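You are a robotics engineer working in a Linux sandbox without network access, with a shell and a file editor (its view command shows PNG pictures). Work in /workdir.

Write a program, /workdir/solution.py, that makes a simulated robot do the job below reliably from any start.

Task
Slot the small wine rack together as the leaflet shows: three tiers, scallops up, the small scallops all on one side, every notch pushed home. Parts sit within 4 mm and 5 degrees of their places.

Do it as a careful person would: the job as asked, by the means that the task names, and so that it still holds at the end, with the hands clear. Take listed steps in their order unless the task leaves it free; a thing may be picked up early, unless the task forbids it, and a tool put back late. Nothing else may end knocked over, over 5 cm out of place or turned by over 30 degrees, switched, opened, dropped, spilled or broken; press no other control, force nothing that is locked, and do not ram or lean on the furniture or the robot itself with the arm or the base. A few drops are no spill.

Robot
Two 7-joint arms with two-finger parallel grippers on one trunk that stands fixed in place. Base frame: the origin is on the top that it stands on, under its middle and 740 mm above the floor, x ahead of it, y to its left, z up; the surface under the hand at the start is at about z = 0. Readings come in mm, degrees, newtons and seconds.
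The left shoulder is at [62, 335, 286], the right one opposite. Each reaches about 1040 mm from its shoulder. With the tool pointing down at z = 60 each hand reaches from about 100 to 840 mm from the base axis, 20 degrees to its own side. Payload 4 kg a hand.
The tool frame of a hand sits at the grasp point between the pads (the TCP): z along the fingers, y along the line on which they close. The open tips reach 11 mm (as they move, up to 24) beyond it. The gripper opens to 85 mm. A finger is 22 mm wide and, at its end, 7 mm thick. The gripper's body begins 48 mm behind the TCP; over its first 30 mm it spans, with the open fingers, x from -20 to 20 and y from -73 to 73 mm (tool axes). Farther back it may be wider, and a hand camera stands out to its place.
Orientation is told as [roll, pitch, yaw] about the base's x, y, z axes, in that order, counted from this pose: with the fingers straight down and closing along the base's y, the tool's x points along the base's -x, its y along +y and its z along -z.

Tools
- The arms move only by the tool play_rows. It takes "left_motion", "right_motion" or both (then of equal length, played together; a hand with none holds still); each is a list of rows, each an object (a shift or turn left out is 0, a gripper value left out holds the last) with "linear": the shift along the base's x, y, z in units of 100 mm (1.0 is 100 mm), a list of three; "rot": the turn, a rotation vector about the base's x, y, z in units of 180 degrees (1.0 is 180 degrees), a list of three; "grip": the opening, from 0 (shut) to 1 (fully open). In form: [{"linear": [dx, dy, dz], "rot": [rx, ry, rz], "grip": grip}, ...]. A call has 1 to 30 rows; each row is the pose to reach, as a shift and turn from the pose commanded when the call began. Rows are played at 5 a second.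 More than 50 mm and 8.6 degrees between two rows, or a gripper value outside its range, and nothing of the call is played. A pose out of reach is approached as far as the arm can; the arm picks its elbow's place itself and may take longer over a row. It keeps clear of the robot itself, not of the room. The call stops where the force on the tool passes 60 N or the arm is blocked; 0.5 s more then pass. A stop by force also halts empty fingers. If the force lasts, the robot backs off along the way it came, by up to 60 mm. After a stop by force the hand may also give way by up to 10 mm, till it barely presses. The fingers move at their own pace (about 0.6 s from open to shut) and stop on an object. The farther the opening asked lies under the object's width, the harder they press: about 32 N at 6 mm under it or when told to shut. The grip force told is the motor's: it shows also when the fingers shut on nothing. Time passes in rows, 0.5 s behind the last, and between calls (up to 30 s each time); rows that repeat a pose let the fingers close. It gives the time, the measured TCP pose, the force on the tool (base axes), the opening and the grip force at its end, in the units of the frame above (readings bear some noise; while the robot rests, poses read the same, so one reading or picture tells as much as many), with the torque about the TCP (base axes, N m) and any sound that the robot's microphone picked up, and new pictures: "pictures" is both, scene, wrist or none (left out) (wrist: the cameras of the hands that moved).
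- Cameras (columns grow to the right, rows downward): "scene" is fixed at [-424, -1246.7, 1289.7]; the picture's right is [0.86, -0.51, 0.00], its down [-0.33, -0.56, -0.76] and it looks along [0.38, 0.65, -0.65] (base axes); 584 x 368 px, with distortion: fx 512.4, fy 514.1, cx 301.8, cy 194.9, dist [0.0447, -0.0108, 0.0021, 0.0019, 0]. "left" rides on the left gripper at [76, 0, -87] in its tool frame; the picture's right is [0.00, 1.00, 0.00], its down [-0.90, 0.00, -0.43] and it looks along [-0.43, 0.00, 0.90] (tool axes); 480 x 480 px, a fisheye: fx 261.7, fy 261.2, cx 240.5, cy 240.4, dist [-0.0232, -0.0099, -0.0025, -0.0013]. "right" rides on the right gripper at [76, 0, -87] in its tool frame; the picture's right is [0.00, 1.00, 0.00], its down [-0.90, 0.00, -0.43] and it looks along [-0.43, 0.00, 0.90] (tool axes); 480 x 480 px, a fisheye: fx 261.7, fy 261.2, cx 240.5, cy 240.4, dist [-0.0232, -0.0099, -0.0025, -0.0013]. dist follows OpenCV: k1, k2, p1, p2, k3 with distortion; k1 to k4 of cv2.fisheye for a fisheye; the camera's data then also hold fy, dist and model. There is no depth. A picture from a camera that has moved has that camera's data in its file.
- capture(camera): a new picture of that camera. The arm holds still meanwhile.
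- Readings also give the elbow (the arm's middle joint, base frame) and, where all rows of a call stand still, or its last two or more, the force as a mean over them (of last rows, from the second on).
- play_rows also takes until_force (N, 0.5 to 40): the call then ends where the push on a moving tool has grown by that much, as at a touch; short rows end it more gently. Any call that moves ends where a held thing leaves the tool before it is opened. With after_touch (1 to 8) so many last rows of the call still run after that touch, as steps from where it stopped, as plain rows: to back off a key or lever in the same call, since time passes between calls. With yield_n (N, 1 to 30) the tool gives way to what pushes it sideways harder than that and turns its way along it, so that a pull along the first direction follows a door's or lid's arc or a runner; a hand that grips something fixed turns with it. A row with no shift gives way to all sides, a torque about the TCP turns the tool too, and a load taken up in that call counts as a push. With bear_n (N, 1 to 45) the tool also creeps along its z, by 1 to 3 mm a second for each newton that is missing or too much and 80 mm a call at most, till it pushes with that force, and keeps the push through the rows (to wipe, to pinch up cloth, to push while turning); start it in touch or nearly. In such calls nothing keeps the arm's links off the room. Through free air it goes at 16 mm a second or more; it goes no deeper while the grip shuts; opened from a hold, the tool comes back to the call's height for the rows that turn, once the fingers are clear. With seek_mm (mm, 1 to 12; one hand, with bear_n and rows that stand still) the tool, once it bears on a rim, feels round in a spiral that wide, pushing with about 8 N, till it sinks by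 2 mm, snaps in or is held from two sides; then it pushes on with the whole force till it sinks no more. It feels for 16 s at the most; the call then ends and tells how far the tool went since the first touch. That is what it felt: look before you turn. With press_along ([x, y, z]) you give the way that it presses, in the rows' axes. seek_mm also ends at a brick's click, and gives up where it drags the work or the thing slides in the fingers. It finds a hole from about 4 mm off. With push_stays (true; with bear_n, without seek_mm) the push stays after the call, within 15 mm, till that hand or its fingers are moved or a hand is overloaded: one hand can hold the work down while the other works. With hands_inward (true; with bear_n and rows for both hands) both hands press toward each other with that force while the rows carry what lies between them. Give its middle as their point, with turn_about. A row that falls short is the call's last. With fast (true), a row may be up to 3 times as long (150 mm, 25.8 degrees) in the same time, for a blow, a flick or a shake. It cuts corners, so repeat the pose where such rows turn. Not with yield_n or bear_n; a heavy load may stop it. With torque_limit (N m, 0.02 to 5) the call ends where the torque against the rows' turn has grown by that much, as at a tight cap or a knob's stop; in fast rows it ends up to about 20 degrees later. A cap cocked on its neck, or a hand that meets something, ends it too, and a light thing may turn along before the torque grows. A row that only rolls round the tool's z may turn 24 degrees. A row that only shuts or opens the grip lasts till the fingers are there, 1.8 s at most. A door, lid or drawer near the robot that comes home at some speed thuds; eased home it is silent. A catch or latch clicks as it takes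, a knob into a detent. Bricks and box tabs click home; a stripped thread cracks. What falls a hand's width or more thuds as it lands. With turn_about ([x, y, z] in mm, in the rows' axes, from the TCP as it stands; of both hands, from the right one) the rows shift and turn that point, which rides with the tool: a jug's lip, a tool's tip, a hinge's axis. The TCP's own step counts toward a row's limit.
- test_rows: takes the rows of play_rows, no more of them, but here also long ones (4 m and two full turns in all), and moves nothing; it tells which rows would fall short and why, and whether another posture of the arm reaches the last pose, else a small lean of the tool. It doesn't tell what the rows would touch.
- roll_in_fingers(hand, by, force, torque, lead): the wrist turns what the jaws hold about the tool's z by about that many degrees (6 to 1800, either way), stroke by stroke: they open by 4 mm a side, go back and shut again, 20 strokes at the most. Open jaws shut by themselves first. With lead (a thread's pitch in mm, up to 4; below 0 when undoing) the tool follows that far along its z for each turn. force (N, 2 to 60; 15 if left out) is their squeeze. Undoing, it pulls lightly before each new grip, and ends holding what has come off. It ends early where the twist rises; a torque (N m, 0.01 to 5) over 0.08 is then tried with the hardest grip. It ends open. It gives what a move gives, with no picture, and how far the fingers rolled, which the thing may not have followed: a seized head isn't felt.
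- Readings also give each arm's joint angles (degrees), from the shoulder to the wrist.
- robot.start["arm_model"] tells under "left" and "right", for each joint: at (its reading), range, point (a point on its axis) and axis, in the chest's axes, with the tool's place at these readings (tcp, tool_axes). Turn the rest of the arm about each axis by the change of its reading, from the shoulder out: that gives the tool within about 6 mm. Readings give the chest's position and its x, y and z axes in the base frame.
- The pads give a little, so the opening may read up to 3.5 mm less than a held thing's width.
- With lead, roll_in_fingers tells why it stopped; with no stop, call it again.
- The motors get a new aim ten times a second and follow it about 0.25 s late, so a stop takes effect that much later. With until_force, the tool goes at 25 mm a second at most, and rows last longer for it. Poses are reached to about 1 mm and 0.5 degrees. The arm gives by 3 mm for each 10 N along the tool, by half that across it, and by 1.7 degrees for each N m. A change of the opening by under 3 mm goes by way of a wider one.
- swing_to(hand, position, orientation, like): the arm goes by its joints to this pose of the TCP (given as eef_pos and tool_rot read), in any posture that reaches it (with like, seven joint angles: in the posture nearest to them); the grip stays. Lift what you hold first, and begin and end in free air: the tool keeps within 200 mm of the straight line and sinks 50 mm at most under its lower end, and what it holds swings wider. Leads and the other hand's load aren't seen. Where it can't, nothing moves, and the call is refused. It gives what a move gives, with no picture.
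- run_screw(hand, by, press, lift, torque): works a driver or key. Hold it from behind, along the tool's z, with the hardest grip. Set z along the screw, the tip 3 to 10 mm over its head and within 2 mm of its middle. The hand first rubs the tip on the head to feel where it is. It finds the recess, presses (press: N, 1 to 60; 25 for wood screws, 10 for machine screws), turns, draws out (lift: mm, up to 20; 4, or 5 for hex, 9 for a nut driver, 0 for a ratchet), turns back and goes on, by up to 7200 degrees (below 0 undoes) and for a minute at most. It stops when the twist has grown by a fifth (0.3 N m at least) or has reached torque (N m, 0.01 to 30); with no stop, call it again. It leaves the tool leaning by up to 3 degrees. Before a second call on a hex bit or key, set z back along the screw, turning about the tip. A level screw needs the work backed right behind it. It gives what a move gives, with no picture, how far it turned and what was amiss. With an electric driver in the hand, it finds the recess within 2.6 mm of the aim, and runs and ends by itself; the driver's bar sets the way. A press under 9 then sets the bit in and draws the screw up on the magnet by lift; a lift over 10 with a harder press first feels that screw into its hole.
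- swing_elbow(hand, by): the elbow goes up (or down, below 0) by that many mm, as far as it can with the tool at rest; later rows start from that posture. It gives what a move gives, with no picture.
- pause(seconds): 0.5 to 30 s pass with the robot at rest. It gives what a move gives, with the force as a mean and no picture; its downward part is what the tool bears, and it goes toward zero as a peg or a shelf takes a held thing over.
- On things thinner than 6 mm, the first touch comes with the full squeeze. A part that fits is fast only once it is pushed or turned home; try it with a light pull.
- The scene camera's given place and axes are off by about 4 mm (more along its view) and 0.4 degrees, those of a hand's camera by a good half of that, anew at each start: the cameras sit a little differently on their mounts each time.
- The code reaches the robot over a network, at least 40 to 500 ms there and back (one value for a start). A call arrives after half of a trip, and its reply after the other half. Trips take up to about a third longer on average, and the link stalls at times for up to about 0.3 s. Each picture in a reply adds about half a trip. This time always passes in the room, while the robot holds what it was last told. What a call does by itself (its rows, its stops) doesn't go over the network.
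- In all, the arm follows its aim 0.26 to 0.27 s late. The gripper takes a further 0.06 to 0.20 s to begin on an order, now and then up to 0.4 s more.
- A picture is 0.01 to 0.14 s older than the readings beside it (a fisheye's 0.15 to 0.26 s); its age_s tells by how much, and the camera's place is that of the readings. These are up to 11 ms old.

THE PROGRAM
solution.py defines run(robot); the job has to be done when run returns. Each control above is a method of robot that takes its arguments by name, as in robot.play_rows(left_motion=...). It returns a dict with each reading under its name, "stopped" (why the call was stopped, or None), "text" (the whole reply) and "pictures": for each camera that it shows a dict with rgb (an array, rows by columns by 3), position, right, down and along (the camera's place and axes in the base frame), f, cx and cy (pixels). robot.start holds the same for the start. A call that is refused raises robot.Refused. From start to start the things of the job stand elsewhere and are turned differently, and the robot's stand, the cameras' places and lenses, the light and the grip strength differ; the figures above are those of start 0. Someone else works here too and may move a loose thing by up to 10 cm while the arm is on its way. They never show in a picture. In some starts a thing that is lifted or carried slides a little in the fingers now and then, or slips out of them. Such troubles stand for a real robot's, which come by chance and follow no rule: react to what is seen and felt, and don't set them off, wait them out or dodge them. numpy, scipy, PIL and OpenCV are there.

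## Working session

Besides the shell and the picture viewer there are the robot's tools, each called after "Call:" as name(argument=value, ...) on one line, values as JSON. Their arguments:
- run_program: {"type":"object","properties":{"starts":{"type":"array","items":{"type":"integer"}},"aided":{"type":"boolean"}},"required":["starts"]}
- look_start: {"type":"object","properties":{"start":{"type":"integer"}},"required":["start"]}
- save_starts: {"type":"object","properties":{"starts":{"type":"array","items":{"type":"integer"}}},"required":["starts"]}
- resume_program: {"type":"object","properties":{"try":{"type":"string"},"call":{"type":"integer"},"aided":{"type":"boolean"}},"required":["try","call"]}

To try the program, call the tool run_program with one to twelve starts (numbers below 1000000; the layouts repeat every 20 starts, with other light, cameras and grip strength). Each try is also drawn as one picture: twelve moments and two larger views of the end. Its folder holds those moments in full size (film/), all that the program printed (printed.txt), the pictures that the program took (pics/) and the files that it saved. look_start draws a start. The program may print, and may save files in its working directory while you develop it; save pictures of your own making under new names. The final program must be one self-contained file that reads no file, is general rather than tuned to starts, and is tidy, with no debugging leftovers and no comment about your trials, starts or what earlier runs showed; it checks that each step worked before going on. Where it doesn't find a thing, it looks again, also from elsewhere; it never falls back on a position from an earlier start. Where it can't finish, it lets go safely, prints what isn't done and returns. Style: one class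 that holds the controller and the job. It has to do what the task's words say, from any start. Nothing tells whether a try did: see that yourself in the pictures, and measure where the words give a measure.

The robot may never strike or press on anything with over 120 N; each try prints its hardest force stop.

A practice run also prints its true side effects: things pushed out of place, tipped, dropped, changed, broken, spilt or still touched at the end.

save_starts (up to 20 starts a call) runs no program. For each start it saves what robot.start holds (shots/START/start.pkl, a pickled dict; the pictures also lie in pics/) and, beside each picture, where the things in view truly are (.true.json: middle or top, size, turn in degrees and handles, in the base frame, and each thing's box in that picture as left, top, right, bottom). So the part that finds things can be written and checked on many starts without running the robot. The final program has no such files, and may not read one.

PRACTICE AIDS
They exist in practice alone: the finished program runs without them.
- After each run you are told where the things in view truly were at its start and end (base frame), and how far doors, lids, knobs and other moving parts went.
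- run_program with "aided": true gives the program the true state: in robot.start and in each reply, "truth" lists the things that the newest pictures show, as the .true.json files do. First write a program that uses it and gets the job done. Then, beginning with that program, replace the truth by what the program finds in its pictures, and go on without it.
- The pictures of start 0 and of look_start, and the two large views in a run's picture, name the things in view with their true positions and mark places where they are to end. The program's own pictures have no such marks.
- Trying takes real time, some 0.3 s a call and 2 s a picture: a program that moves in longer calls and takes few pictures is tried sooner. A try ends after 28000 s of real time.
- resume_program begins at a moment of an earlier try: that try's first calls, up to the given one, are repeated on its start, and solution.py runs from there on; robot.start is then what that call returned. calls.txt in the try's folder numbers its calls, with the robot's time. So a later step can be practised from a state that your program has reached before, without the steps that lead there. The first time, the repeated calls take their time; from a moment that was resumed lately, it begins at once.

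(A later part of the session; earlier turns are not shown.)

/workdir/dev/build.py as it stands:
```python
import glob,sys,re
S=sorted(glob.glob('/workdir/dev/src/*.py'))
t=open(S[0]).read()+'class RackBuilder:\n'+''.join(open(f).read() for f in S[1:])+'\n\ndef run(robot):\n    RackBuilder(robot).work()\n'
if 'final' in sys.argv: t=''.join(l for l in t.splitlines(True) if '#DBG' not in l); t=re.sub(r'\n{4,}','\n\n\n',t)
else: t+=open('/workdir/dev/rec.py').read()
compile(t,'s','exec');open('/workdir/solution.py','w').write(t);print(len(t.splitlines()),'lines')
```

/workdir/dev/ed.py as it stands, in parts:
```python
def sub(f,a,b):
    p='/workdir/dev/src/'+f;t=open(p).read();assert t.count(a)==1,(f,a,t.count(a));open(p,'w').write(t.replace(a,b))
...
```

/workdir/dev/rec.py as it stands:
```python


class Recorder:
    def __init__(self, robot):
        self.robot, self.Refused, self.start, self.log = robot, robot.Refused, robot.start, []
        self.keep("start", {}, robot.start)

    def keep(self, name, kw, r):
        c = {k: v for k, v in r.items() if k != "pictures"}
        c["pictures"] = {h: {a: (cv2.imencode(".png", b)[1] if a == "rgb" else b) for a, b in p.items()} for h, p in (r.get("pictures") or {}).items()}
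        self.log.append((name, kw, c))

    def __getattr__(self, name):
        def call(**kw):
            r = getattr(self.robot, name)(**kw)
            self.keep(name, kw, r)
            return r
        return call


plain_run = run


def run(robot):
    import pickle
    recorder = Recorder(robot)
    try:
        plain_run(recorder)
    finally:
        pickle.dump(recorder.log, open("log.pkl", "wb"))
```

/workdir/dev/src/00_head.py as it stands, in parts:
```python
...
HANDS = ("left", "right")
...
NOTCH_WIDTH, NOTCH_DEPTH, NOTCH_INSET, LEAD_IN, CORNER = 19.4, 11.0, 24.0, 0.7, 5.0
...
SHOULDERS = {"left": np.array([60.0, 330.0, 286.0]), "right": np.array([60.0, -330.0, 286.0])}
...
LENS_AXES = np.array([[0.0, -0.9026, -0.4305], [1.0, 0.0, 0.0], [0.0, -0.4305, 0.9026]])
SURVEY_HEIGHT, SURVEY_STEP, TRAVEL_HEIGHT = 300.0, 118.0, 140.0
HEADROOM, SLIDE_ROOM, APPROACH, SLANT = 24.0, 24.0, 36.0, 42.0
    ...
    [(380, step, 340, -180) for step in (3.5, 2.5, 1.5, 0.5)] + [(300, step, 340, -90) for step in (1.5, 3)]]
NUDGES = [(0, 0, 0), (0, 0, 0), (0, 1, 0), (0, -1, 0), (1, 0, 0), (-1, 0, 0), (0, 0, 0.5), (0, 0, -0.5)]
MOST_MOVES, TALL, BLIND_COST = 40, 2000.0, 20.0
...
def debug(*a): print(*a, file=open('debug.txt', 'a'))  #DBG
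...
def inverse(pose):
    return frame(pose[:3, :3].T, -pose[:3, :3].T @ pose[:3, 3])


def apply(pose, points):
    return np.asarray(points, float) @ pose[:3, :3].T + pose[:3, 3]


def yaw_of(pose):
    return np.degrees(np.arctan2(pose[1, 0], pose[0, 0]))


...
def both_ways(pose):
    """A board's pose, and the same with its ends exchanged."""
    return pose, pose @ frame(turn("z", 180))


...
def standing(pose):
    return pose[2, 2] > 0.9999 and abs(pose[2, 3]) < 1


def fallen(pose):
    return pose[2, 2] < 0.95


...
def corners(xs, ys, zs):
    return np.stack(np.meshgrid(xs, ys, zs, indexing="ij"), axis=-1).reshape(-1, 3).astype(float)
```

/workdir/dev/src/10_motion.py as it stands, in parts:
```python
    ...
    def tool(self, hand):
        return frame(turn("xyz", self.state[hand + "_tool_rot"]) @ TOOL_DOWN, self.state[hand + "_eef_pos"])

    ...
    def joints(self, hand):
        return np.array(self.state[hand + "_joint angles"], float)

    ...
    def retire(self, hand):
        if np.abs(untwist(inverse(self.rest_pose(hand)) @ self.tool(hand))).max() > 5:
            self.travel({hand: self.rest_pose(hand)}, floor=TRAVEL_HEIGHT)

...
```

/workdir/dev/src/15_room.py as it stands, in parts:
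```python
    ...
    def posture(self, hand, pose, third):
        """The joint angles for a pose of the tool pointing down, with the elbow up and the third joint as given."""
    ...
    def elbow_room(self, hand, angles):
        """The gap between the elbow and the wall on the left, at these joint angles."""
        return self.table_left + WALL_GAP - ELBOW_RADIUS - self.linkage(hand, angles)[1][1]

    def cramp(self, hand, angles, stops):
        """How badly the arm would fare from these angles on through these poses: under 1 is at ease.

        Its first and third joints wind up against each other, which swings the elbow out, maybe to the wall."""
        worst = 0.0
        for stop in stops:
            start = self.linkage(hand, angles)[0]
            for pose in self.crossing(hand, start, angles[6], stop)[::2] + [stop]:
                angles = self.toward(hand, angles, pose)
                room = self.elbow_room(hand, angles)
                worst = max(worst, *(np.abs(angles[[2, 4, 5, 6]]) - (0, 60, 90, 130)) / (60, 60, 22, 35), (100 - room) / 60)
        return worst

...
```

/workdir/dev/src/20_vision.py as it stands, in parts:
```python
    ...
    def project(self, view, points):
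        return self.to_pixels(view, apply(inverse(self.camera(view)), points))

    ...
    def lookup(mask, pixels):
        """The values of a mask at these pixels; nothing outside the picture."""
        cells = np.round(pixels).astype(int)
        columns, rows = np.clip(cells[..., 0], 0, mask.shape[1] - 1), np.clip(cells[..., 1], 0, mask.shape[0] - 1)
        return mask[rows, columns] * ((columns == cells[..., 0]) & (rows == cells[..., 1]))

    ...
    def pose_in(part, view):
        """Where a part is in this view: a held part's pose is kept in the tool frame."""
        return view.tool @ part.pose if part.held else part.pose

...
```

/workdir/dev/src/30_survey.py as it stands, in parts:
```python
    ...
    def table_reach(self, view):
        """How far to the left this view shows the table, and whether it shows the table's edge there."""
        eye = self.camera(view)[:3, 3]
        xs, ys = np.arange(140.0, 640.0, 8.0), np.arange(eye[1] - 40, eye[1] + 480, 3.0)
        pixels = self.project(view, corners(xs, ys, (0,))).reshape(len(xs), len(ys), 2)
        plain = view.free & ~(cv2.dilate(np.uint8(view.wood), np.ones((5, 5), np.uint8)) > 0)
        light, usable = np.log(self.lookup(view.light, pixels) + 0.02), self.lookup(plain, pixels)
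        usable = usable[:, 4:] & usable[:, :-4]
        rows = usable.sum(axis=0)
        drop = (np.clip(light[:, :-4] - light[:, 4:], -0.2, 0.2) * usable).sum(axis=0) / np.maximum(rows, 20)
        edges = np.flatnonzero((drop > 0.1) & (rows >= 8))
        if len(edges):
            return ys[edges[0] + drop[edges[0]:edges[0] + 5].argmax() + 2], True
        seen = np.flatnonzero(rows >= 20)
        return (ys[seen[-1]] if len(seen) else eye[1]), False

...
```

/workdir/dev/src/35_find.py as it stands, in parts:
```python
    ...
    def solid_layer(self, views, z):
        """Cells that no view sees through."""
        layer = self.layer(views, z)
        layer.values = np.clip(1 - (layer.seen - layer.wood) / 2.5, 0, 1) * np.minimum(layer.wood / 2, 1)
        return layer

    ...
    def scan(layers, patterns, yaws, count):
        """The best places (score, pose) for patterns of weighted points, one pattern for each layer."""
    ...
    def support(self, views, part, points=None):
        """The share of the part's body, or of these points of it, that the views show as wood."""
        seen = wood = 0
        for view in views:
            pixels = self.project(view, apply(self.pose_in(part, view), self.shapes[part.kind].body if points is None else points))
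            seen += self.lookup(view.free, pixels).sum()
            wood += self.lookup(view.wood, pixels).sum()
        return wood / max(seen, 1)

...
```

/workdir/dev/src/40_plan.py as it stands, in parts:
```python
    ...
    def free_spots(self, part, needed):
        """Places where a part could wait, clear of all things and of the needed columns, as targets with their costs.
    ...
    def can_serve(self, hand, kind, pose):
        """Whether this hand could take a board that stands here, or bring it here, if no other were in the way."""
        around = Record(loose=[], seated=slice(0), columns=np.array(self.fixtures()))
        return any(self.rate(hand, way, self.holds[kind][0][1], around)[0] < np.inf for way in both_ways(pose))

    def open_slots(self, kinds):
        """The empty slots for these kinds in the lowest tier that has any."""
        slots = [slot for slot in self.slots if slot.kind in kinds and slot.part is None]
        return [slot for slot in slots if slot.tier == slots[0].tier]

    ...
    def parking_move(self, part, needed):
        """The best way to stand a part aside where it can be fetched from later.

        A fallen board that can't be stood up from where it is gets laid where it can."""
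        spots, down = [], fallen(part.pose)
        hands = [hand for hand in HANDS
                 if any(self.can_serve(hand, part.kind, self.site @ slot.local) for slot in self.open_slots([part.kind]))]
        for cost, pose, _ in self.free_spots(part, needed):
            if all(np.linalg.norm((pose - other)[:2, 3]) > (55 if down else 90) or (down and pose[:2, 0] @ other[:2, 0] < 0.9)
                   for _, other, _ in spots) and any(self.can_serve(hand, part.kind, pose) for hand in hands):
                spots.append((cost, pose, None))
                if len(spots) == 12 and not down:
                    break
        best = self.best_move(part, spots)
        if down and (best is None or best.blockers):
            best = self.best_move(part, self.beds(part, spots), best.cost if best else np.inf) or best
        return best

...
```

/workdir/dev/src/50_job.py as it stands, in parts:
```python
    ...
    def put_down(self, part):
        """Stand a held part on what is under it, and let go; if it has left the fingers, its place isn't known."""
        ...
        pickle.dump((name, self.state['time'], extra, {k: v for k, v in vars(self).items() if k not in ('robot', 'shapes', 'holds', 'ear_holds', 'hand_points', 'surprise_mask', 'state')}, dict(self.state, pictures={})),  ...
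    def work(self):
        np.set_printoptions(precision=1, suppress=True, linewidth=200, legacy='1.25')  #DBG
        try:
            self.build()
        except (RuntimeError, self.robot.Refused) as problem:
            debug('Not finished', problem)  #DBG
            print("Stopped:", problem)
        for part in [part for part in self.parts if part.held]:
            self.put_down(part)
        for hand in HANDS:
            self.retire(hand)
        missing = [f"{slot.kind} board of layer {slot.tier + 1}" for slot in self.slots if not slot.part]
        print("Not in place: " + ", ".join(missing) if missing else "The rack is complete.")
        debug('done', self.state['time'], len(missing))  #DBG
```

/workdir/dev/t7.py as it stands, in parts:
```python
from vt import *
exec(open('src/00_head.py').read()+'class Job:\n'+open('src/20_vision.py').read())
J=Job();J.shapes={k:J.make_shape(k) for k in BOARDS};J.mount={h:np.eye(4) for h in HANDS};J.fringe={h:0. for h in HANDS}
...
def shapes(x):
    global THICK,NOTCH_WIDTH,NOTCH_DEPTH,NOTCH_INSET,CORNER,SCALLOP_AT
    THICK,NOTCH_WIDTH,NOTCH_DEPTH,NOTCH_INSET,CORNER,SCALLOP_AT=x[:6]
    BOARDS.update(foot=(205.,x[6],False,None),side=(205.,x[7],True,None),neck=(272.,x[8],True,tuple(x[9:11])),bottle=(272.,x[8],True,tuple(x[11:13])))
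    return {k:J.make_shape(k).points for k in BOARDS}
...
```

```bash
cd /workdir/dev && cp ../solution.py sol_run026.py && python build.py final && cp ../solution.py fin.py && python build.py && awk 'length>120 {print FILENAME": "FNR": "length": "$0}' fin.py; python - <<'E'
import ast,re,collections
t=open('fin.py').read(); tree=ast.parse(t)
names=collections.Counter(re.findall(r'[A-Za-z_]\w*',t))
for n in ast.walk(tree):
    if isinstance(n,ast.FunctionDef):
        if names[n.name]<2: print('unused def',n.name)
        st=collections.Counter(); ld=collections.Counter()
        for m in ast.walk(n):
            if isinstance(m,ast.Name): (st if isinstance(m.ctx,ast.Store) else ld)[m.id]+=1
        for a in n.args.args:
            if a.arg!='self' and not ld[a.arg]: print('unused arg',n.name,a.arg)
        for k in st:
            if not ld[k] and k!='_': print('unused local',n.name,k)
top={n.name for n in tree.body if isinstance(n,ast.FunctionDef)}
for n in ast.walk(tree):
    if isinstance(n,ast.FunctionDef):
        for m in ast.walk(n):
            if isinstance(m,ast.Name) and isinstance(m.ctx,ast.Store) and m.id in top: print('shadow',n.name,m.id)
        for a in n.args.args:
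            if a.arg in top: print('shadow arg',n.name,a.arg)
for n in tree.body:
    if isinstance(n,ast.Assign):
        for m in ast.walk(n):
            if isinstance(m,ast.Name) and isinstance(m.ctx,ast.Store) and names[m.id]<2: print('unused const',m.id)
E
python -m pyflakes fin.py 2>&1 | head -3; python -m pycodestyle --max-line-length=120 fin.py 2>&1 | head
```

```text
1695 lines
1769 lines
fin.py: 25: 122: TIERS = [("foot", "foot"), ("neck", "bottle"), ("side", "side"), ("neck", "bottle"), ("side", "side"), ("neck", "bottle")]
fin.py: 271: 124:         postures = [self.joints(hand)] + [self.posture(hand, self.tool(hand), third) for third in (0, 15, -15, 30, -30, 45)]
fin.py: 391: 124:                 worst = max(worst, *(np.abs(angles[[2, 4, 5, 6]]) - (0, 60, 90, 130)) / (60, 60, 22, 35), (100 - room) / 60)
fin.py: 881: 131:             pixels = self.project(view, apply(self.pose_in(part, view), self.shapes[part.kind].body if points is None else points))
fin.py: 967: 128:             masks.append((cv2.dilate(np.uint8(view.wood), np.ones((5, 5))), strange, np.exp(-np.minimum(distance, 9) ** 2 / 5)))
fin.py: 992: 130:         offsets = random.choice((-1, 1), (len(x), 3)) * (shape.high - middle) * np.c_[random.random(len(x)), x * 0 + 1, x * 0 + 1]
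fin.py: 1054: 124:         (score, site), = self.scan([self.solid_layer(views, 22)], [pattern], yaw_of(self.site) + np.arange(-60, 61, 1.5), 1)
fin.py: 1253: 121:         return np.stack(np.broadcast_arrays(turned.real + places[:, :1], turned.imag + places[:, 1:2], points[:, 2]), -1)
fin.py: 1265: 126:         serves = {hand: (np.linalg.norm(wrists - at, axis=2) > 265) & (np.linalg.norm(wrists + (0, 0, 75) - at, axis=2) < 700)
fin.py: 1313: 122:         costs, usable = distance / 200 + np.maximum(-spare, 0) / 5, (spare > -18) & (distance >= 60 * standing(part.pose))
fin.py: 1355: 122:                  if any(self.can_serve(hand, part.kind, self.site @ slot.local) for slot in self.open_slots([part.kind]))]
fin.py: 1357: 126:             if all(np.linalg.norm((pose - other)[:2, 3]) > (55 if down else 90) or (down and pose[:2, 0] @ other[:2, 0] < 0.9)
fin.py: 1535: 135:             ends = apply(part.pose, corners(np.array([-1, 1]) * (shape.length / 2 - NOTCH_INSET), (0,), (shape.height - NOTCH_DEPTH,)))
fin.py: 1546: 121:         return np.min([np.abs(apply(inverse(way) @ pose, ends) - ends).max(axis=0) for way in both_ways(target)], axis=0)
fin.py: 1614: 122:         """Carry a board in an odd hold to its target, where the tool slants to set it down; tell whether it got there."""
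unused def __init__
unused local follow_rack score
shadow table_reach plain
unused const SURVEY_HEIGHT
python3.13: No module named pyflakes
python3.13: No module named pycodestyle
```

```bash
cd /workdir/dev && cat ed.py && python - <<'E'
from ed import *
import os
def S(f,a,b): sub(f,a,b)
import inspect
print(inspect.getsource(sub))
E
```

```text
def sub(f,a,b):
    p='/workdir/dev/src/'+f;t=open(p).read();assert t.count(a)==1,(f,a,t.count(a));open(p,'w').write(t.replace(a,b))
def between(f,a,z,b):
    """replace from the start of a up to (not including) z"""
    p='/workdir/dev/src/'+f;t=open(p).read();assert t.count(a)==1,(f,a,t.count(a));i=t.index(a);j=t.index(z,i+1) if z else len(t);open(p,'w').write(t[:i]+b+t[j:])
def sub(f,a,b):
    p='/workdir/dev/src/'+f;t=open(p).read();assert t.count(a)==1,(f,a,t.count(a));open(p,'w').write(t.replace(a,b))
```

```bash
cd /workdir/dev && cp -r src src_run026 && python - <<'E'
from ed import *
sub('00_head.py','''TIERS = [("foot", "foot"), ("neck", "bottle"), ("side", "side"), ("neck", "bottle"), ("side", "side"), ("neck", "bottle")]
LEVELS = [0.0, 12.0, 34.0, 114.0, 136.0, 216.0]
''','''FEET, RAILS, SIDES = ("foot", "foot"), ("neck", "bottle"), ("side", "side")
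TIERS = [FEET, RAILS, SIDES, RAILS, SIDES, RAILS]  # the leaflet's steps, from the table up
LEVELS = [0.0, 12.0, 34.0, 114.0, 136.0, 216.0]  # the height of each step's lower edges
''')
sub('00_head.py','SURVEY_HEIGHT, SURVEY_STEP, TRAVEL_HEIGHT = 300.0, 118.0, 140.0','SURVEY_STEP, TRAVEL_HEIGHT = 118.0, 140.0')
sub('00_head.py','NUDGES = [(0, 0, 0), (0, 0, 0),','# Tries at entering a pair of notches: shifts along and across the board (mm), and a turn (degrees).\nNUDGES = [(0, 0, 0), (0, 0, 0),')
sub('10_motion.py','''        postures = [self.joints(hand)] + [self.posture(hand, self.tool(hand), third) for third in (0, 15, -15, 30, -30, 45)]
''','''        postures = [self.joints(hand)]
        postures += [self.posture(hand, self.tool(hand), third) for third in (0, 15, -15, 30, -30, 45)]
''')
sub('15_room.py','''                room = self.elbow_room(hand, angles)
                worst = max(worst, *(np.abs(angles[[2, 4, 5, 6]]) - (0, 60, 90, 130)) / (60, 60, 22, 35), (100 - room) / 60)
''','''                wound = (np.abs(angles[[2, 4, 5, 6]]) - (0, 60, 90, 130)) / (60, 60, 22, 35)
                worst = max(worst, *wound, (100 - self.elbow_room(hand, angles)) / 60)
''')
sub('30_survey.py','''        plain = view.free & ~(''','''        bare = view.free & ~(''')
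sub('30_survey.py','''self.lookup(plain, pixels)''','''self.lookup(bare, pixels)''')
sub('35_find.py','''        seen = wood = 0
        for view in views:
            pixels = self.project(view, apply(self.pose_in(part, view), self.shapes[part.kind].body if points is None else points))
''','''        points = self.shapes[part.kind].body if points is None else points
        seen = wood = 0
        for view in views:
            pixels = self.project(view, apply(self.pose_in(part, view), points))
''')
sub('35_find.py','''            masks.append((cv2.dilate(np.uint8(view.wood), np.ones((5, 5))), strange, np.exp(-np.minimum(distance, 9) ** 2 / 5)))
''','''            near_edge = np.exp(-np.minimum(distance, 9) ** 2 / 5)
            masks.append((cv2.dilate(np.uint8(view.wood), np.ones((5, 5))), strange, near_edge))
''')
sub('35_find.py','''        offsets = random.choice((-1, 1), (len(x), 3)) * (shape.high - middle) * np.c_[random.random(len(x)), x * 0 + 1, x * 0 + 1]
''','''        offsets = random.choice((-1, 1), (len(x), 3)) * (shape.high - middle)
        offsets[:, 0] *= random.random(len(x))
''')
sub('35_find.py','''        (score, site), = self.scan([self.solid_layer(views, 22)], [pattern], yaw_of(self.site) + np.arange(-60, 61, 1.5), 1)
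        debug('  RACK moved', round(score, 2), untwist''','''        yaws = yaw_of(self.site) + np.arange(-60, 61, 1.5)
        (_, site), = self.scan([self.solid_layer(views, 22)], [pattern], yaws, 1)
        debug('  RACK moved', round(_, 2), untwist''')
sub('40_plan.py','''        return np.stack(np.broadcast_arrays(turned.real + places[:, :1], turned.imag + places[:, 1:2], points[:, 2]), -1)
''','''        xs, ys = turned.real + places[:, :1], turned.imag + places[:, 1:2]
        return np.stack(np.broadcast_arrays(xs, ys, points[:, 2]), axis=-1)
''')
sub('40_plan.py','''        serves = {hand: (np.linalg.norm(wrists - at, axis=2) > 265) & (np.linalg.norm(wrists + (0, 0, 75) - at, axis=2) < 700)
                  for hand, at in SHOULDERS.items()}
''','''        serves = {hand: (np.linalg.norm(wrists - at, axis=2) > 265)
                  & (np.linalg.norm(wrists + (0, 0, 75) - at, axis=2) < 700) for hand, at in SHOULDERS.items()}
''')
sub('40_plan.py','''        costs, usable = distance / 200 + np.maximum(-spare, 0) / 5, (spare > -18) & (distance >= 60 * standing(part.pose))
''','''        costs = distance / 200 + np.maximum(-spare, 0) / 5
        usable = (spare > -18) & (distance >= 60 * standing(part.pose))
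''')
sub('40_plan.py','''        spots, down = [], fallen(part.pose)
        hands = [hand for hand in HANDS
                 if any(self.can_serve(hand, part.kind, self.site @ slot.local) for slot in self.open_slots([part.kind]))]
        for cost, pose, _ in self.free_spots(part, needed):
            if all(np.linalg.norm((pose - other)[:2, 3]) > (55 if down else 90) or (down and pose[:2, 0] @ other[:2, 0] < 0.9)
                   for _, other, _ in spots) and any(self.can_serve(hand, part.kind, pose) for hand in hands):
''','''        spots, down = [], fallen(part.pose)
        homes = [self.site @ slot.local for slot in self.open_slots([part.kind])]
        hands = [hand for hand in HANDS if any(self.can_serve(hand, part.kind, home) for home in homes)]
        for cost, pose, _ in self.free_spots(part, needed):
            distinct = all(np.linalg.norm((pose - other)[:2, 3]) > (55 if down else 90)
                           or (down and pose[:2, 0] @ other[:2, 0] < 0.9) for _, other, _ in spots)
            if distinct and any(self.can_serve(hand, part.kind, pose) for hand in hands):
''')
sub('50_job.py','''            ends = apply(part.pose, corners(np.array([-1, 1]) * (shape.length / 2 - NOTCH_INSET), (0,), (shape.height - NOTCH_DEPTH,)))
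''','''            reach = shape.length / 2 - NOTCH_INSET
            ends = apply(part.pose, corners((-reach, reach), (0,), (shape.height - NOTCH_DEPTH,)))
''')
sub('50_job.py','''        return np.min([np.abs(apply(inverse(way) @ pose, ends) - ends).max(axis=0) for way in both_ways(target)], axis=0)
''','''        errors = [np.abs(apply(inverse(way) @ pose, ends) - ends).max(axis=0) for way in both_ways(target)]
        return np.min(errors, axis=0)
''')
sub('50_job.py','''"""Carry a board in an odd hold to its target, where the tool slants to set it down; tell whether it got there."""''','''"""Carry a board in an odd hold to its target and set it down at a slant; tell whether it got there."""''')
sub('50_job.py','''        except (RuntimeError, self.robot.Refused) as problem:
            debug('Not finished', problem)  #DBG
            print("Stopped:", problem)
        for part in [part for part in self.parts if part.held]:
            self.put_down(part)
        for hand in HANDS:
            self.retire(hand)
''','''        except (RuntimeError, ValueError, self.robot.Refused) as problem:
            debug('Not finished', problem, __import__('traceback').format_exc())  #DBG
            print("Stopped:", problem)
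        with suppress(self.robot.Refused):
            for part in [part for part in self.parts if part.held]:
                self.put_down(part)
            for hand in HANDS:
                self.retire(hand)
''')
sub('50_job.py','''    def work(self):
''','''    def work(self):
        """Build the rack; whatever happens, let go, take the hands away and tell what is left undone."""
''')
for f in ('20_vision.py','30_survey.py'):
    p='src/'+f; t=open(p).read()
    if not t.startswith('\n'): open(p,'w').write('\n'+t)
E
python build.py final && cp ../solution.py fin.py && python build.py && awk 'length>120 {print FILENAME": "FNR": "length": "$0}' fin.py; grep -n -B2 -A1 -- '# -----' fin.py | head -70; sed -n 66,76p fin.py; grep -n -A6 '^class' fin.py; tail -32 fin.py
```

```text
1711 lines
1785 lines
172-        self.in_doubt, self.just_surveyed, self.failed_grips = False, False, []
173-
174:    # ------------------------------------------------------------------ readings and plain moves
175-
--
321-        return self.make_view(hand, picture)
322-
323:    # ------------------------------------------------------------------ reach
324-
--
395-        return worst
396-
397:    # ------------------------------------------------------------------ clearance
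398-
--
461-        return result
462-
463:    # ------------------------------------------------------------------ routes
464-
--
521-        return best[1]
522-
523:    # ------------------------------------------------------------------ board models
524-
--
589-        return hidden
590-
591:    # ------------------------------------------------------------------ pictures
592-
--
658-        return view.tool @ part.pose if part.held else part.pose
659-
660:    # ------------------------------------------------------------------ fitting boards to edges
661-
--
769-        _, part.match, part.pose = max(fits, key=lambda fit: fit[0])
770-
771:    # ------------------------------------------------------------------ finding things
772-
--
1121-        return int(cv2.morphologyEx(mask, cv2.MORPH_OPEN, np.ones((5, 5), np.uint8)).sum())
1122-
1123:    # ------------------------------------------------------------------ planning
1124-
--
1429-        return move
1430-
1431:    # ------------------------------------------------------------------ the job
1432-
           for timing in (0.0, 0.5, -0.5)]
HAND_SECTIONS = [  # in the tool frame: z from and to, x from and to, half width from and to
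    (24, 18, -11, 11, 21, 26), (18, -11, -11, 11, 26, 27), (-11, -20, -17, 17, 28, 47), (-20, -70, -23, 23, 47, 69),
    (-70, -80, -23, 23, 69, 69), (-72, -135, -58, 46, 46, 46), (-76, -135, 46, 100, 17, 17),
    (-135, -170, -50, 80, 49, 49), (-170, -260, -50, 50, 50, 50), (-260, -360, -62, 62, 62, 62)]


def frame(axes=np.eye(3), origin=(0.0, 0.0, 0.0)):
    pose = np.eye(4)
    pose[:3, :3], pose[:3, 3] = axes, origin
    return pose
158:class RackBuilder:
159-    """The controller for both arms, and the job."""
160-
161-    def __init__(self, robot):
162-        self.robot, self.state = robot, dict(robot.start, pictures=dict(robot.start["pictures"]))
163-        self.shapes = {kind: self.make_shape(kind) for kind in BOARDS}
164-        self.holds = {kind: self.make_holds(kind) for kind in BOARDS}
        self.let_go(hand)

    def build(self):
        """Move by move; the table is surveyed again after any mishap, and once more to check the finished rack."""
        self.survey(self.find_wall())
        for _ in range(MOST_MOVES):
            if self.just_surveyed and not any(slot.part for slot in self.slots):
                self.choose_site()
            self.carry_out(self.next_move())
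            if self.in_doubt or not self.open_slots(BOARDS):
                self.survey()
                if not self.open_slots(BOARDS):
                    return
        raise RuntimeError("too many moves went wrong")

    def work(self):
        """Build the rack; whatever happens, let go, take the hands away and tell what is left undone."""
        try:
            self.build()
        except (RuntimeError, ValueError, self.robot.Refused) as problem:
            print("Stopped:", problem)
        with suppress(self.robot.Refused):
            for part in [part for part in self.parts if part.held]:
                self.put_down(part)
            for hand in HANDS:
                self.retire(hand)
        missing = [f"{slot.kind} board of layer {slot.tier + 1}" for slot in self.slots if not slot.part]
        print("Not in place: " + ", ".join(missing) if missing else "The rack is complete.")


def run(robot):
    RackBuilder(robot).work()
```

Call:
run_program(starts=[75,76,77,78,79,80,81,84,85,86,87,88])

```text
start 75: the program ran to its end; ended at 584 s after 256 calls; force stops 0; side effects: none; picture: runs/027_start75/film.png
truly, at the start (base frame, mm): low foot middle [220.0, 43.0, 17.0], turned -103.0 degrees; low foot middle [358.0, -139.0, 17.0], turned 153.0 degrees; neck rail middle [270.0, 185.0, 22.0], turned 0.0 degrees; bottle rail middle [361.0, 499.0, 22.0], turned -176.0 degrees; tall side middle [333.0, -249.0, 51.0], turned -11.0 degrees; tall side middle [256.0, -324.0, 51.0], turned 3.0 degrees; neck rail middle [273.0, 259.0, 22.0], turned 162.0 degrees; bottle rail middle [270.0, 335.0, 22.0], turned 0.0 degrees; tall side middle [303.0, -383.0, 51.0], turned 3.0 degrees; tall side middle [256.0, -443.0, 51.0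], turned -5.0 degrees; neck rail middle [280.0, 385.0, 22.0], turned -4.0 degrees; bottle rail middle [245.0, 443.0, 22.0], turned 4.0 degrees; leaflet middle [569.0, 0.0, 133.0], turned -90.0 degrees
truly, at the end (base frame, mm): low foot middle [311.0, 103.0, 17.0], turned 180.0 degrees; low foot middle [312.0, -121.0, 17.0], turned 180.0 degrees; neck rail middle [233.0, -8.0, 34.0], turned 90.0 degrees; bottle rail middle [389.0, -8.0, 136.0], turned 90.0 degrees; tall side middle [311.0, 104.0, 85.0], turned 0.0 degrees; tall side middle [311.0, 104.0, 187.0], turned 0.0 degrees; neck rail middle [233.0, -8.0, 136.0], turned 90.0 degrees; bottle rail middle [389.0, -9.0, 34.0], turned -90.0 degrees; tall side middle [311.0, -120.0, 85.0], turned 0.0 degrees; tall side middle [311.0, -120.0, 187.0], turned 0.0 degrees; neck rail middle [232.0, -8.0, 238.0], turned -90.0 degrees; bottle rail middle [389.0, -8.0, 238.0], turned -90.0 degrees; hanging loop middle [310.0, -720.0, 27.0], turned -90.0 degrees; brass crown middle [330.0, -800.0, 12.0], turned -90.0 degrees
The rack is complete.

start 76: the program ran to its end; ended at 456 s after 206 calls; force stops 0; side effects: none; picture: runs/027_start76/film.png
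truly, at the start (base frame, mm): low foot middle [281.0, 304.0, 17.0], turned -12.0 degrees; low foot middle [259.0, 142.0, 17.0], turned 176.0 degrees; neck rail middle [255.0, 392.0, 22.0], turned -1.0 degrees; bottle rail middle [320.0, 435.0, 22.0], turned 0.0 degrees; tall side middle [201.0, 75.0, 51.0], turned 5.0 degrees; tall side middle [181.0, -112.0, 51.0], turned -2.0 degrees; neck rail middle [315.0, 480.0, 22.0], turned -5.0 degrees; bottle rail middle [340.0, 579.0, 22.0], turned -5.0 degrees; tall side middle [251.0, -53.0, 51.0], turned 11.0 degrees; tall side middle [308.0, -192.0, 51.0], turned 17.0 degrees; neck rail middle [334.0, 717.0, 22.0], turned 8.0 degrees; bottle rail middle [336.0, 638.0, 22.0], turned 1.0 degrees; leaflet middle [585.0, 225.0, 133.0], turned -93.0 degrees
truly, at the end (base frame, mm): low foot middle [431.0, 250.0, 17.0], turned 90.0 degrees; low foot middle [208.0, 250.0, 17.0], turned 90.0 degrees; neck rail middle [320.0, 328.0, 34.0], turned 0.0 degrees; bottle rail middle [320.0, 172.0, 34.0], turned 0.0 degrees; tall side middle [432.0, 250.0, 85.0], turned -90.0 degrees; tall side middle [432.0, 250.0, 187.0], turned -90.0 degrees; neck rail middle [320.0, 328.0, 136.0], turned 0.0 degrees; bottle rail middle [320.0, 172.0, 136.0], turned 0.0 degrees; tall side middle [208.0, 250.0, 85.0], turned 90.0 degrees; tall side middle [208.0, 250.0, 187.0], turned 90.0 degrees; neck rail middle [320.0, 328.0, 238.0], turned 0.0 degrees; bottle rail middle [321.0, 172.0, 238.0], turned 0.0 degrees; hanging loop middle [360.0, -520.0, 27.0], turned -90.0 degrees; brass crown middle [380.0, -600.0, 12.0], turned -90.0 degrees; candle sleeve middle [288.0, -587.0, 29.0], turned -90.0 degrees; brass column middle [380.0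, -690.0, 41.0], turned -90.0 degrees
The rack is complete.

start 77: the program ran to its end; ended at 619 s after 277 calls; force stops 0; side effects: none; picture: runs/027_start77/film.png
truly, at the start (base frame, mm): low foot middle [381.0, 78.0, 17.0], turned -166.0 degrees; low foot middle [315.0, -163.0, 17.0], turned 2.0 degrees; neck rail middle [333.0, -9.0, 22.0], turned 11.0 degrees; bottle rail middle [222.0, 182.0, 22.0], turned -5.0 degrees; tall side middle [306.0, -237.0, 51.0], turned 0.0 degrees; tall side middle [281.0, -285.0, 51.0], turned -4.0 degrees; neck rail middle [372.0, 321.0, 22.0], turned 9.0 degrees; bottle rail middle [238.0, 502.0, 22.0], turned 9.0 degrees; tall side middle [370.0, -334.0, 51.0], turned 3.0 degrees; tall side middle [224.0, -420.0, 51.0], turned -12.0 degrees; neck rail middle [330.0, 387.0, 22.0], turned -5.0 degrees; bottle rail middle [263.0, 438.0, 22.0], turned 0.0 degrees; leaflet middle [619.0, 0.0, 133.0], turned -90.0 degrees
truly, at the end (base frame, mm): low foot middle [198.0, -8.0, 17.0], turned -90.0 degrees; low foot middle [422.0, -8.0, 17.0], turned 90.0 degrees; neck rail middle [311.0, 71.0, 238.0], turned 0.0 degrees; bottle rail middle [310.0, -86.0, 34.0], turned 0.0 degrees; tall side middle [198.0, -8.0, 187.0], turned 90.0 degrees; tall side middle [422.0, -7.0, 85.0], turned -90.0 degrees; neck rail middle [310.0, 70.0, 34.0], turned 0.0 degrees; bottle rail middle [310.0, -85.0, 238.0], turned 0.0 degrees; tall side middle [198.0, -8.0, 85.0], turned 90.0 degrees; tall side middle [423.0, -7.0, 187.0], turned -90.0 degrees; neck rail middle [310.0, 70.0, 136.0], turned 0.0 degrees; bottle rail middle [311.0, -86.0, 136.0], turned 0.0 degrees; hanging loop middle [360.0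, -720.0, 27.0], turned -90.0 degrees; brass crown middle [380.0, -800.0, 12.0], turned -90.0 degrees; candle sleeve middle [288.0, -787.0, 29.0], turned -90.0 degrees; candle sleeve middle [222.0, -754.0, 29.0], turned -90.0 degrees
The rack is complete.

start 78: the program ran to its end; ended at 547 s after 297 calls; force stops 0; side effects: none; picture: runs/027_start78/film.png
truly, at the start (base frame, mm): low foot middle [377.0, -188.0, 17.0], turned -100.0 degrees; low foot middle [146.0, -128.0, 17.0], turned -127.0 degrees; neck rail middle [217.0, 8.0, 22.0], turned 8.0 degrees; bottle rail middle [217.0, 98.0, 22.0], turned 1.0 degrees; tall side middle [345.0, -386.0, 51.0], turned -8.0 degrees; tall side middle [234.0, -472.0, 51.0], turned 0.0 degrees; neck rail middle [324.0, 155.0, 22.0], turned -5.0 degrees; bottle rail middle [336.0, 331.0, 22.0], turned 180.0 degrees; tall side middle [270.0, -514.0, 51.0], turned 0.0 degrees; tall side middle [218.0, -582.0, 51.0], turned 14.0 degrees; neck rail middle [286.0, 399.0, 22.0], turned 178.0 degrees; bottle rail middle [100.0, 217.0, 22.0], turned -2.0 degrees; leaflet middle [548.0, -121.0, 133.0], turned -92.0 degrees
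truly, at the end (base frame, mm): low foot middle [311.0, -271.0, 17.0], turned -180.0 degrees; low foot middle [311.0, -47.0, 17.0], turned -180.0 degrees; neck rail middle [233.0, -160.0, 34.0], turned 90.0 degrees; bottle rail middle [389.0, -159.0, 34.0], turned 90.0 degrees; tall side middle [311.0, -48.0, 85.0], turned 0.0 degrees; tall side middle [311.0, -272.0, 187.0], turned 0.0 degrees; neck rail middle [233.0, -160.0, 136.0], turned -90.0 degrees; bottle rail middle [389.0, -159.0, 136.0], turned 90.0 degrees; tall side middle [312.0, -48.0, 187.0], turned 0.0 degrees; tall side middle [311.0, -272.0, 85.0], turned 0.0 degrees; neck rail middle [234.0, -160.0, 238.0], turned 90.0 degrees; bottle rail middle [390.0, -159.0, 238.0], turned -90.0 degrees
The rack is complete.

start 79: the program ran to its end; ended at 471 s after 210 calls; force stops 0; side effects: none; picture: runs/027_start79/film.png
truly, at the start (base frame, mm): low foot middle [315.0, 200.0, 17.0], turned 4.0 degrees; low foot middle [350.0, 30.0, 17.0], turned -143.0 degrees; neck rail middle [318.0, 319.0, 22.0], turned 173.0 degrees; bottle rail middle [207.0, 593.0, 22.0], turned 6.0 degrees; tall side middle [295.0, -111.0, 51.0], turned -6.0 degrees; tall side middle [422.0, -197.0, 51.0], turned -12.0 degrees; neck rail middle [290.0, 380.0, 22.0], turned -3.0 degrees; bottle rail middle [280.0, 439.0, 22.0], turned -2.0 degrees; tall side middle [331.0, -279.0, 51.0], turned -6.0 degrees; tall side middle [350.0, -352.0, 51.0], turned 9.0 degrees; neck rail middle [425.0, 492.0, 22.0], turned -4.0 degrees; bottle rail middle [348.0, 543.0, 22.0], turned 0.0 degrees; leaflet middle [564.0, 61.0, 133.0], turned -92.0 degrees
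truly, at the end (base frame, mm): low foot middle [402.0, 89.0, 17.0], turned 90.0 degrees; low foot middle [178.0, 89.0, 17.0], turned -90.0 degrees; neck rail middle [291.0, 166.0, 34.0], turned 180.0 degrees; bottle rail middle [289.0, 10.0, 238.0], turned 0.0 degrees; tall side middle [178.0, 88.0, 85.0], turned -91.0 degrees; tall side middle [402.0, 88.0, 85.0], turned -91.0 degrees; neck rail middle [291.0, 167.0, 136.0], turned 0.0 degrees; bottle rail middle [289.0, 10.0, 34.0], turned 0.0 degrees; tall side middle [178.0, 89.0, 187.0], turned 89.0 degrees; tall side middle [403.0, 89.0, 187.0], turned 89.0 degrees; neck rail middle [292.0, 167.0, 238.0], turned 0.0 degrees; bottle rail middle [289.0, 11.0, 136.0], turned 0.0 degrees; hanging loop middle [360.0, -620.0, 27.0], turned -90.0 degrees; brass crown middle [380.0, -700.0, 12.0], turned -90.0 degrees; candle sleeve middle [288.0, -687.0, 29.0], turned -90.0 degrees; candle sleeve middle [222.0, -654.0, 29.0], turned -90.0 degrees
The rack is complete.

start 80: the program ran to its end; ended at 489 s after 272 calls; force stops 0; side effects: none; picture: runs/027_start80/film.png
truly, at the start (base frame, mm): low foot middle [270.0, 131.0, 17.0], turned -26.0 degrees; low foot middle [162.0, -197.0, 17.0], turned 14.0 degrees; neck rail middle [234.0, -40.0, 22.0], turned 29.0 degrees; bottle rail middle [383.0, 451.0, 22.0], turned 10.0 degrees; tall side middle [368.0, -307.0, 51.0], turned -1.0 degrees; tall side middle [342.0, -346.0, 51.0], turned 1.0 degrees; neck rail middle [265.0, 225.0, 22.0], turned 175.0 degrees; bottle rail middle [260.0, 273.0, 22.0], turned 0.0 degrees; tall side middle [325.0, -417.0, 51.0], turned -12.0 degrees; tall side middle [236.0, -515.0, 51.0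], turned -1.0 degrees; neck rail middle [382.0, 326.0, 22.0], turned -2.0 degrees; bottle rail middle [372.0, 373.0, 22.0], turned 4.0 degrees; leaflet middle [527.0, 19.0, 133.0], turned -87.0 degrees
truly, at the end (base frame, mm): low foot middle [301.0, 53.0, 17.0], turned 0.0 degrees; low foot middle [302.0, -171.0, 17.0], turned 0.0 degrees; neck rail middle [224.0, -58.0, 34.0], turned 90.0 degrees; bottle rail middle [381.0, -59.0, 238.0], turned -90.0 degrees; tall side middle [303.0, -170.0, 187.0], turned 0.0 degrees; tall side middle [302.0, 54.0, 187.0], turned 0.0 degrees; neck rail middle [225.0, -58.0, 136.0], turned 90.0 degrees; bottle rail middle [380.0, -59.0, 34.0], turned 90.0 degrees; tall side middle [302.0, 54.0, 85.0], turned 0.0 degrees; tall side middle [303.0, -170.0, 85.0], turned 0.0 degrees; neck rail middle [224.0, -58.0, 238.0], turned -90.0 degrees; bottle rail middle [381.0, -58.0, 136.0], turned -90.0 degrees; hanging loop middle [310.0, -770.0, 27.0], turned -90.0 degrees
The rack is complete.

start 81: the program ran to its end; ended at 611 s after 232 calls; force stops 0; side effects: none; picture: runs/027_start81/film.png
truly, at the start (base frame, mm): low foot middle [358.0, 195.0, 17.0], turned -7.0 degrees; low foot middle [330.0, 29.0, 17.0], turned 30.0 degrees; neck rail middle [329.0, 274.0, 22.0], turned -11.0 degrees; bottle rail middle [320.0, 335.0, 22.0], turned 0.0 degrees; tall side middle [275.0, -163.0, 51.0], turned 1.0 degrees; tall side middle [302.0, -215.0, 51.0], turned 4.0 degrees; neck rail middle [248.0, 387.0, 22.0], turned -4.0 degrees; bottle rail middle [303.0, 432.0, 22.0], turned 0.0 degrees; tall side middle [353.0, -265.0, 51.0], turned -3.0 degrees; tall side middle [407.0, -372.0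, 51.0], turned -2.0 degrees; neck rail middle [390.0, 490.0, 22.0], turned 6.0 degrees; bottle rail middle [380.0, 604.0, 22.0], turned -176.0 degrees; leaflet middle [589.0, 162.0, 133.0], turned -87.0 degrees
truly, at the end (base frame, mm): low foot middle [422.0, 58.0, 17.0], turned -90.0 degrees; low foot middle [198.0, 59.0, 17.0], turned 90.0 degrees; neck rail middle [311.0, 137.0, 34.0], turned 0.0 degrees; bottle rail middle [310.0, -19.0, 34.0], turned 0.0 degrees; tall side middle [423.0, 58.0, 85.0], turned 90.0 degrees; tall side middle [199.0, 60.0, 85.0], turned 90.0 degrees; neck rail middle [311.0, 137.0, 136.0], turned -1.0 degrees; bottle rail middle [310.0, -19.0, 136.0], turned -1.0 degrees; tall side middle [199.0, 60.0, 187.0], turned -90.0 degrees; tall side middle [422.0, 58.0, 187.0], turned 90.0 degrees; neck rail middle [311.0, 137.0, 238.0], turned -1.0 degrees; bottle rail middle [310.0, -20.0, 238.0], turned 179.0 degrees; hanging loop middle [360.0, -620.0, 27.0], turned -90.0 degrees; brass crown middle [380.0, -700.0, 12.0], turned -90.0 degrees; candle sleeve middle [288.0, -687.0, 29.0], turned -90.0 degrees; candle sleeve middle [222.0, -654.0, 29.0], turned -90.0 degrees
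The rack is complete.

start 84: the program ran to its end; ended at 843 s after 303 calls; force stops 0; side effects: none; picture: runs/027_start84/film.png
truly, at the start (base frame, mm): low foot middle [346.0, 60.0, 17.0], turned 177.0 degrees; low foot middle [350.0, -9.0, 17.0], turned 7.0 degrees; neck rail middle [320.0, 285.0, 22.0], turned 0.0 degrees; bottle rail middle [318.0, 330.0, 22.0], turned -2.0 degrees; tall side middle [262.0, -106.0, 51.0], turned -12.0 degrees; tall side middle [230.0, -190.0, 51.0], turned 17.0 degrees; neck rail middle [291.0, 407.0, 22.0], turned -2.0 degrees; bottle rail middle [290.0, 165.0, 22.0], turned 177.0 degrees; tall side middle [334.0, -268.0, 51.0], turned -4.0 degrees; tall side middle [245.0, -359.0, 51.0], turned 2.0 degrees; neck rail middle [360.0, 501.0, 22.0], turned -172.0 degrees; bottle rail middle [292.0, 619.0, 22.0], turned -10.0 degrees; leaflet middle [589.0, 24.0, 133.0], turned -84.0 degrees
truly, at the end (base frame, mm): low foot middle [421.0, 100.0, 17.0], turned -90.0 degrees; low foot middle [197.0, 100.0, 17.0], turned 90.0 degrees; neck rail middle [309.0, 178.0, 34.0], turned 0.0 degrees; bottle rail middle [309.0, 22.0, 34.0], turned 0.0 degrees; tall side middle [421.0, 100.0, 85.0], turned -90.0 degrees; tall side middle [197.0, 99.0, 85.0], turned 90.0 degrees; neck rail middle [308.0, 177.0, 136.0], turned 0.0 degrees; bottle rail middle [309.0, 21.0, 136.0], turned 0.0 degrees; tall side middle [196.0, 98.0, 187.0], turned 90.0 degrees; tall side middle [421.0, 100.0, 187.0], turned -90.0 degrees; neck rail middle [308.0, 177.0, 238.0], turned -180.0 degrees; bottle rail middle [309.0, 21.0, 238.0], turned 0.0 degrees; hanging loop middle [360.0, -620.0, 27.0], turned -90.0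 degrees; brass crown middle [380.0, -700.0, 12.0], turned -90.0 degrees; candle sleeve middle [288.0, -687.0, 29.0], turned -90.0 degrees; candle sleeve middle [222.0, -654.0, 29.0], turned -90.0 degrees
The rack is complete.

start 85: the program ran to its end; ended at 538 s after 265 calls; force stops 0; side effects: none; picture: runs/027_start85/film.png
truly, at the start (base frame, mm): low foot middle [323.0, 180.0, 17.0], turned 178.0 degrees; low foot middle [376.0, 99.0, 17.0], turned -1.0 degrees; neck rail middle [273.0, 257.0, 22.0], turned 17.0 degrees; bottle rail middle [320.0, 335.0, 22.0], turned 0.0 degrees; tall side middle [326.0, -28.0, 51.0], turned 20.0 degrees; tall side middle [277.0, -119.0, 51.0], turned -13.0 degrees; neck rail middle [298.0, 380.0, 22.0], turned -4.0 degrees; bottle rail middle [335.0, 429.0, 22.0], turned 2.0 degrees; tall side middle [272.0, -239.0, 51.0], turned 26.0 degrees; tall side middle [301.0, -369.0, 51.0], turned -28.0 degrees; neck rail middle [409.0, 473.0, 22.0], turned 1.0 degrees; bottle rail middle [286.0, 557.0, 22.0], turned -167.0 degrees; leaflet middle [601.0, 193.0, 133.0], turned -91.0 degrees
truly, at the end (base frame, mm): low foot middle [202.0, 99.0, 17.0], turned 105.0 degrees; low foot middle [418.0, 159.0, 17.0], turned -75.0 degrees; neck rail middle [290.0, 205.0, 34.0], turned 15.0 degrees; bottle rail middle [330.0, 54.0, 34.0], turned 15.0 degrees; tall side middle [418.0, 159.0, 85.0], turned 105.0 degrees; tall side middle [202.0, 100.0, 85.0], turned -75.0 degrees; neck rail middle [291.0, 205.0, 136.0], turned 15.0 degrees; bottle rail middle [330.0, 54.0, 238.0], turned 15.0 degrees; tall side middle [418.0, 159.0, 187.0], turned 105.0 degrees; tall side middle [202.0,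 100.0, 187.0], turned 105.0 degrees; neck rail middle [291.0, 206.0, 238.0], turned 15.0 degrees; bottle rail middle [330.0, 54.0, 136.0], turned -165.0 degrees; hanging loop middle [360.0, -620.0, 27.0], turned -90.0 degrees; brass crown middle [380.0, -700.0, 12.0], turned -90.0 degrees; candle sleeve middle [288.0, -687.0, 29.0], turned -90.0 degrees; candle sleeve middle [222.0, -654.0, 29.0], turned -90.0 degrees
The rack is complete.

start 86: the program ran to its end; ended at 546 s after 287 calls; force stops 0; side effects: none; picture: runs/027_start86/film.png
truly, at the start (base frame, mm): low foot middle [245.0, -138.0, 17.0], turned 176.0 degrees; low foot middle [244.0, -249.0, 17.0], turned -9.0 degrees; neck rail middle [284.0, 27.0, 22.0], turned -3.0 degrees; bottle rail middle [359.0, 74.0, 22.0], turned 1.0 degrees; tall side middle [221.0, -386.0, 51.0], turned 0.0 degrees; tall side middle [355.0, -476.0, 51.0], turned -1.0 degrees; neck rail middle [313.0, 122.0, 22.0], turned 0.0 degrees; bottle rail middle [376.0, 179.0, 22.0], turned -7.0 degrees; tall side middle [326.0, -524.0, 51.0], turned -2.0 degrees; tall side middle [292.0, -594.0, 51.0], turned 4.0 degrees; neck rail middle [334.0, 238.0, 22.0], turned 2.0 degrees; bottle rail middle [349.0, 354.0, 22.0], turned 169.0 degrees; leaflet middle [583.0, -262.0, 133.0], turned -91.0 degrees
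truly, at the end (base frame, mm): low foot middle [411.0, -141.0, 17.0], turned 90.0 degrees; low foot middle [187.0, -139.0, 17.0], turned -90.0 degrees; neck rail middle [300.0, -62.0, 34.0], turned 0.0 degrees; bottle rail middle [299.0, -218.0, 34.0], turned 0.0 degrees; tall side middle [412.0, -141.0, 85.0], turned 90.0 degrees; tall side middle [188.0, -139.0, 85.0], turned 90.0 degrees; neck rail middle [300.0, -62.0, 136.0], turned 0.0 degrees; bottle rail middle [299.0, -218.0, 136.0], turned 0.0 degrees; tall side middle [188.0, -140.0, 187.0], turned 90.0 degrees; tall side middle [412.0, -141.0, 187.0], turned 90.0 degrees; neck rail middle [300.0, -62.0, 238.0], turned 0.0 degrees; bottle rail middle [299.0, -219.0, 238.0], turned 180.0 degrees; leaflet middle [583.0, -262.0, 133.0], turned -91.0 degrees
The rack is complete.

start 87: the program ran to its end; ended at 604 s after 232 calls; force stops 0; side effects: none; picture: runs/027_start87/film.png
truly, at the start (base frame, mm): low foot middle [279.0, 3.0, 17.0], turned -172.0 degrees; low foot middle [322.0, -252.0, 17.0], turned -3.0 degrees; neck rail middle [246.0, -129.0, 22.0], turned 39.0 degrees; bottle rail middle [250.0, 140.0, 22.0], turned 2.0 degrees; tall side middle [257.0, -328.0, 51.0], turned -3.0 degrees; tall side middle [301.0, -375.0, 51.0], turned 2.0 degrees; neck rail middle [262.0, 201.0, 22.0], turned -5.0 degrees; bottle rail middle [300.0, 57.0, 22.0], turned -177.0 degrees; tall side middle [314.0, -455.0, 51.0], turned 2.0 degrees; tall side middle [272.0, -568.0, 51.0], turned 31.0 degrees; neck rail middle [314.0, 410.0, 22.0], turned 12.0 degrees; bottle rail middle [270.0, 295.0, 22.0], turned -2.0 degrees; leaflet middle [579.0, -179.0, 133.0], turned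 -92.0 degrees
truly, at the end (base frame, mm): low foot middle [422.0, -111.0, 17.0], turned -90.0 degrees; low foot middle [198.0, -110.0, 17.0], turned -90.0 degrees; neck rail middle [310.0, -33.0, 136.0], turned 180.0 degrees; bottle rail middle [309.0, -189.0, 136.0], turned 0.0 degrees; tall side middle [422.0, -111.0, 85.0], turned -90.0 degrees; tall side middle [422.0, -111.0, 187.0], turned 90.0 degrees; neck rail middle [310.0, -33.0, 34.0], turned 0.0 degrees; bottle rail middle [309.0, -189.0, 34.0], turned 180.0 degrees; tall side middle [198.0, -110.0, 85.0], turned 90.0 degrees; tall side middle [198.0, -110.0, 187.0], turned 90.0 degrees; neck rail middle [310.0, -32.0, 238.0], turned 0.0 degrees; bottle rail middle [310.0, -189.0, 238.0], turned 180.0 degrees; leaflet middle [579.0, -179.0, 133.0], turned -92.0 degrees
The rack is complete.

start 88: the program ran to its end; ended at 808 s after 341 calls; force stops 0; side effects: none; picture: runs/027_start88/film.png
truly, at the start (base frame, mm): low foot middle [259.0, -40.0, 17.0], turned 42.0 degrees; low foot middle [215.0, -164.0, 17.0], turned 14.0 degrees; neck rail middle [335.0, 115.0, 22.0], turned 13.0 degrees; bottle rail middle [320.0, 185.0, 22.0], turned 0.0 degrees; tall side middle [337.0, -248.0, 51.0], turned -4.0 degrees; tall side middle [221.0, -328.0, 51.0], turned 19.0 degrees; neck rail middle [407.0, 238.0, 22.0], turned -2.0 degrees; bottle rail middle [335.0, 289.0, 22.0], turned 1.0 degrees; tall side middle [307.0, -421.0, 51.0], turned 5.0 degrees; tall side middle [233.0, -496.0, 51.0], turned 5.0 degrees; neck rail middle [339.0, 342.0, 22.0], turned -2.0 degrees; bottle rail middle [324.0, 458.0, 22.0], turned -151.0 degrees; leaflet middle [572.0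, -158.0, 133.0], turned -93.0 degrees
truly, at the end (base frame, mm): low foot middle [189.0, -58.0, 17.0], turned -90.0 degrees; low foot middle [413.0, -60.0, 17.0], turned 90.0 degrees; neck rail middle [302.0, 19.0, 34.0], turned 0.0 degrees; bottle rail middle [302.0, -137.0, 34.0], turned 0.0 degrees; tall side middle [190.0, -59.0, 85.0], turned -90.0 degrees; tall side middle [414.0, -60.0, 187.0], turned 90.0 degrees; neck rail middle [302.0, 19.0, 136.0], turned 0.0 degrees; bottle rail middle [302.0, -137.0, 136.0], turned 0.0 degrees; tall side middle [414.0, -60.0, 85.0], turned 90.0 degrees; tall side middle [190.0, -59.0, 187.0], turned 90.0 degrees; neck rail middle [301.0, 19.0, 238.0], turned 0.0 degrees; bottle rail middle [302.0, -138.0, 238.0], turned 180.0 degrees; hanging loop middle [360.0, -770.0, 27.0], turned -90.0 degrees; leaflet middle [572.0, -158.0, 133.0], turned -93.0 degrees
The rack is complete.
```

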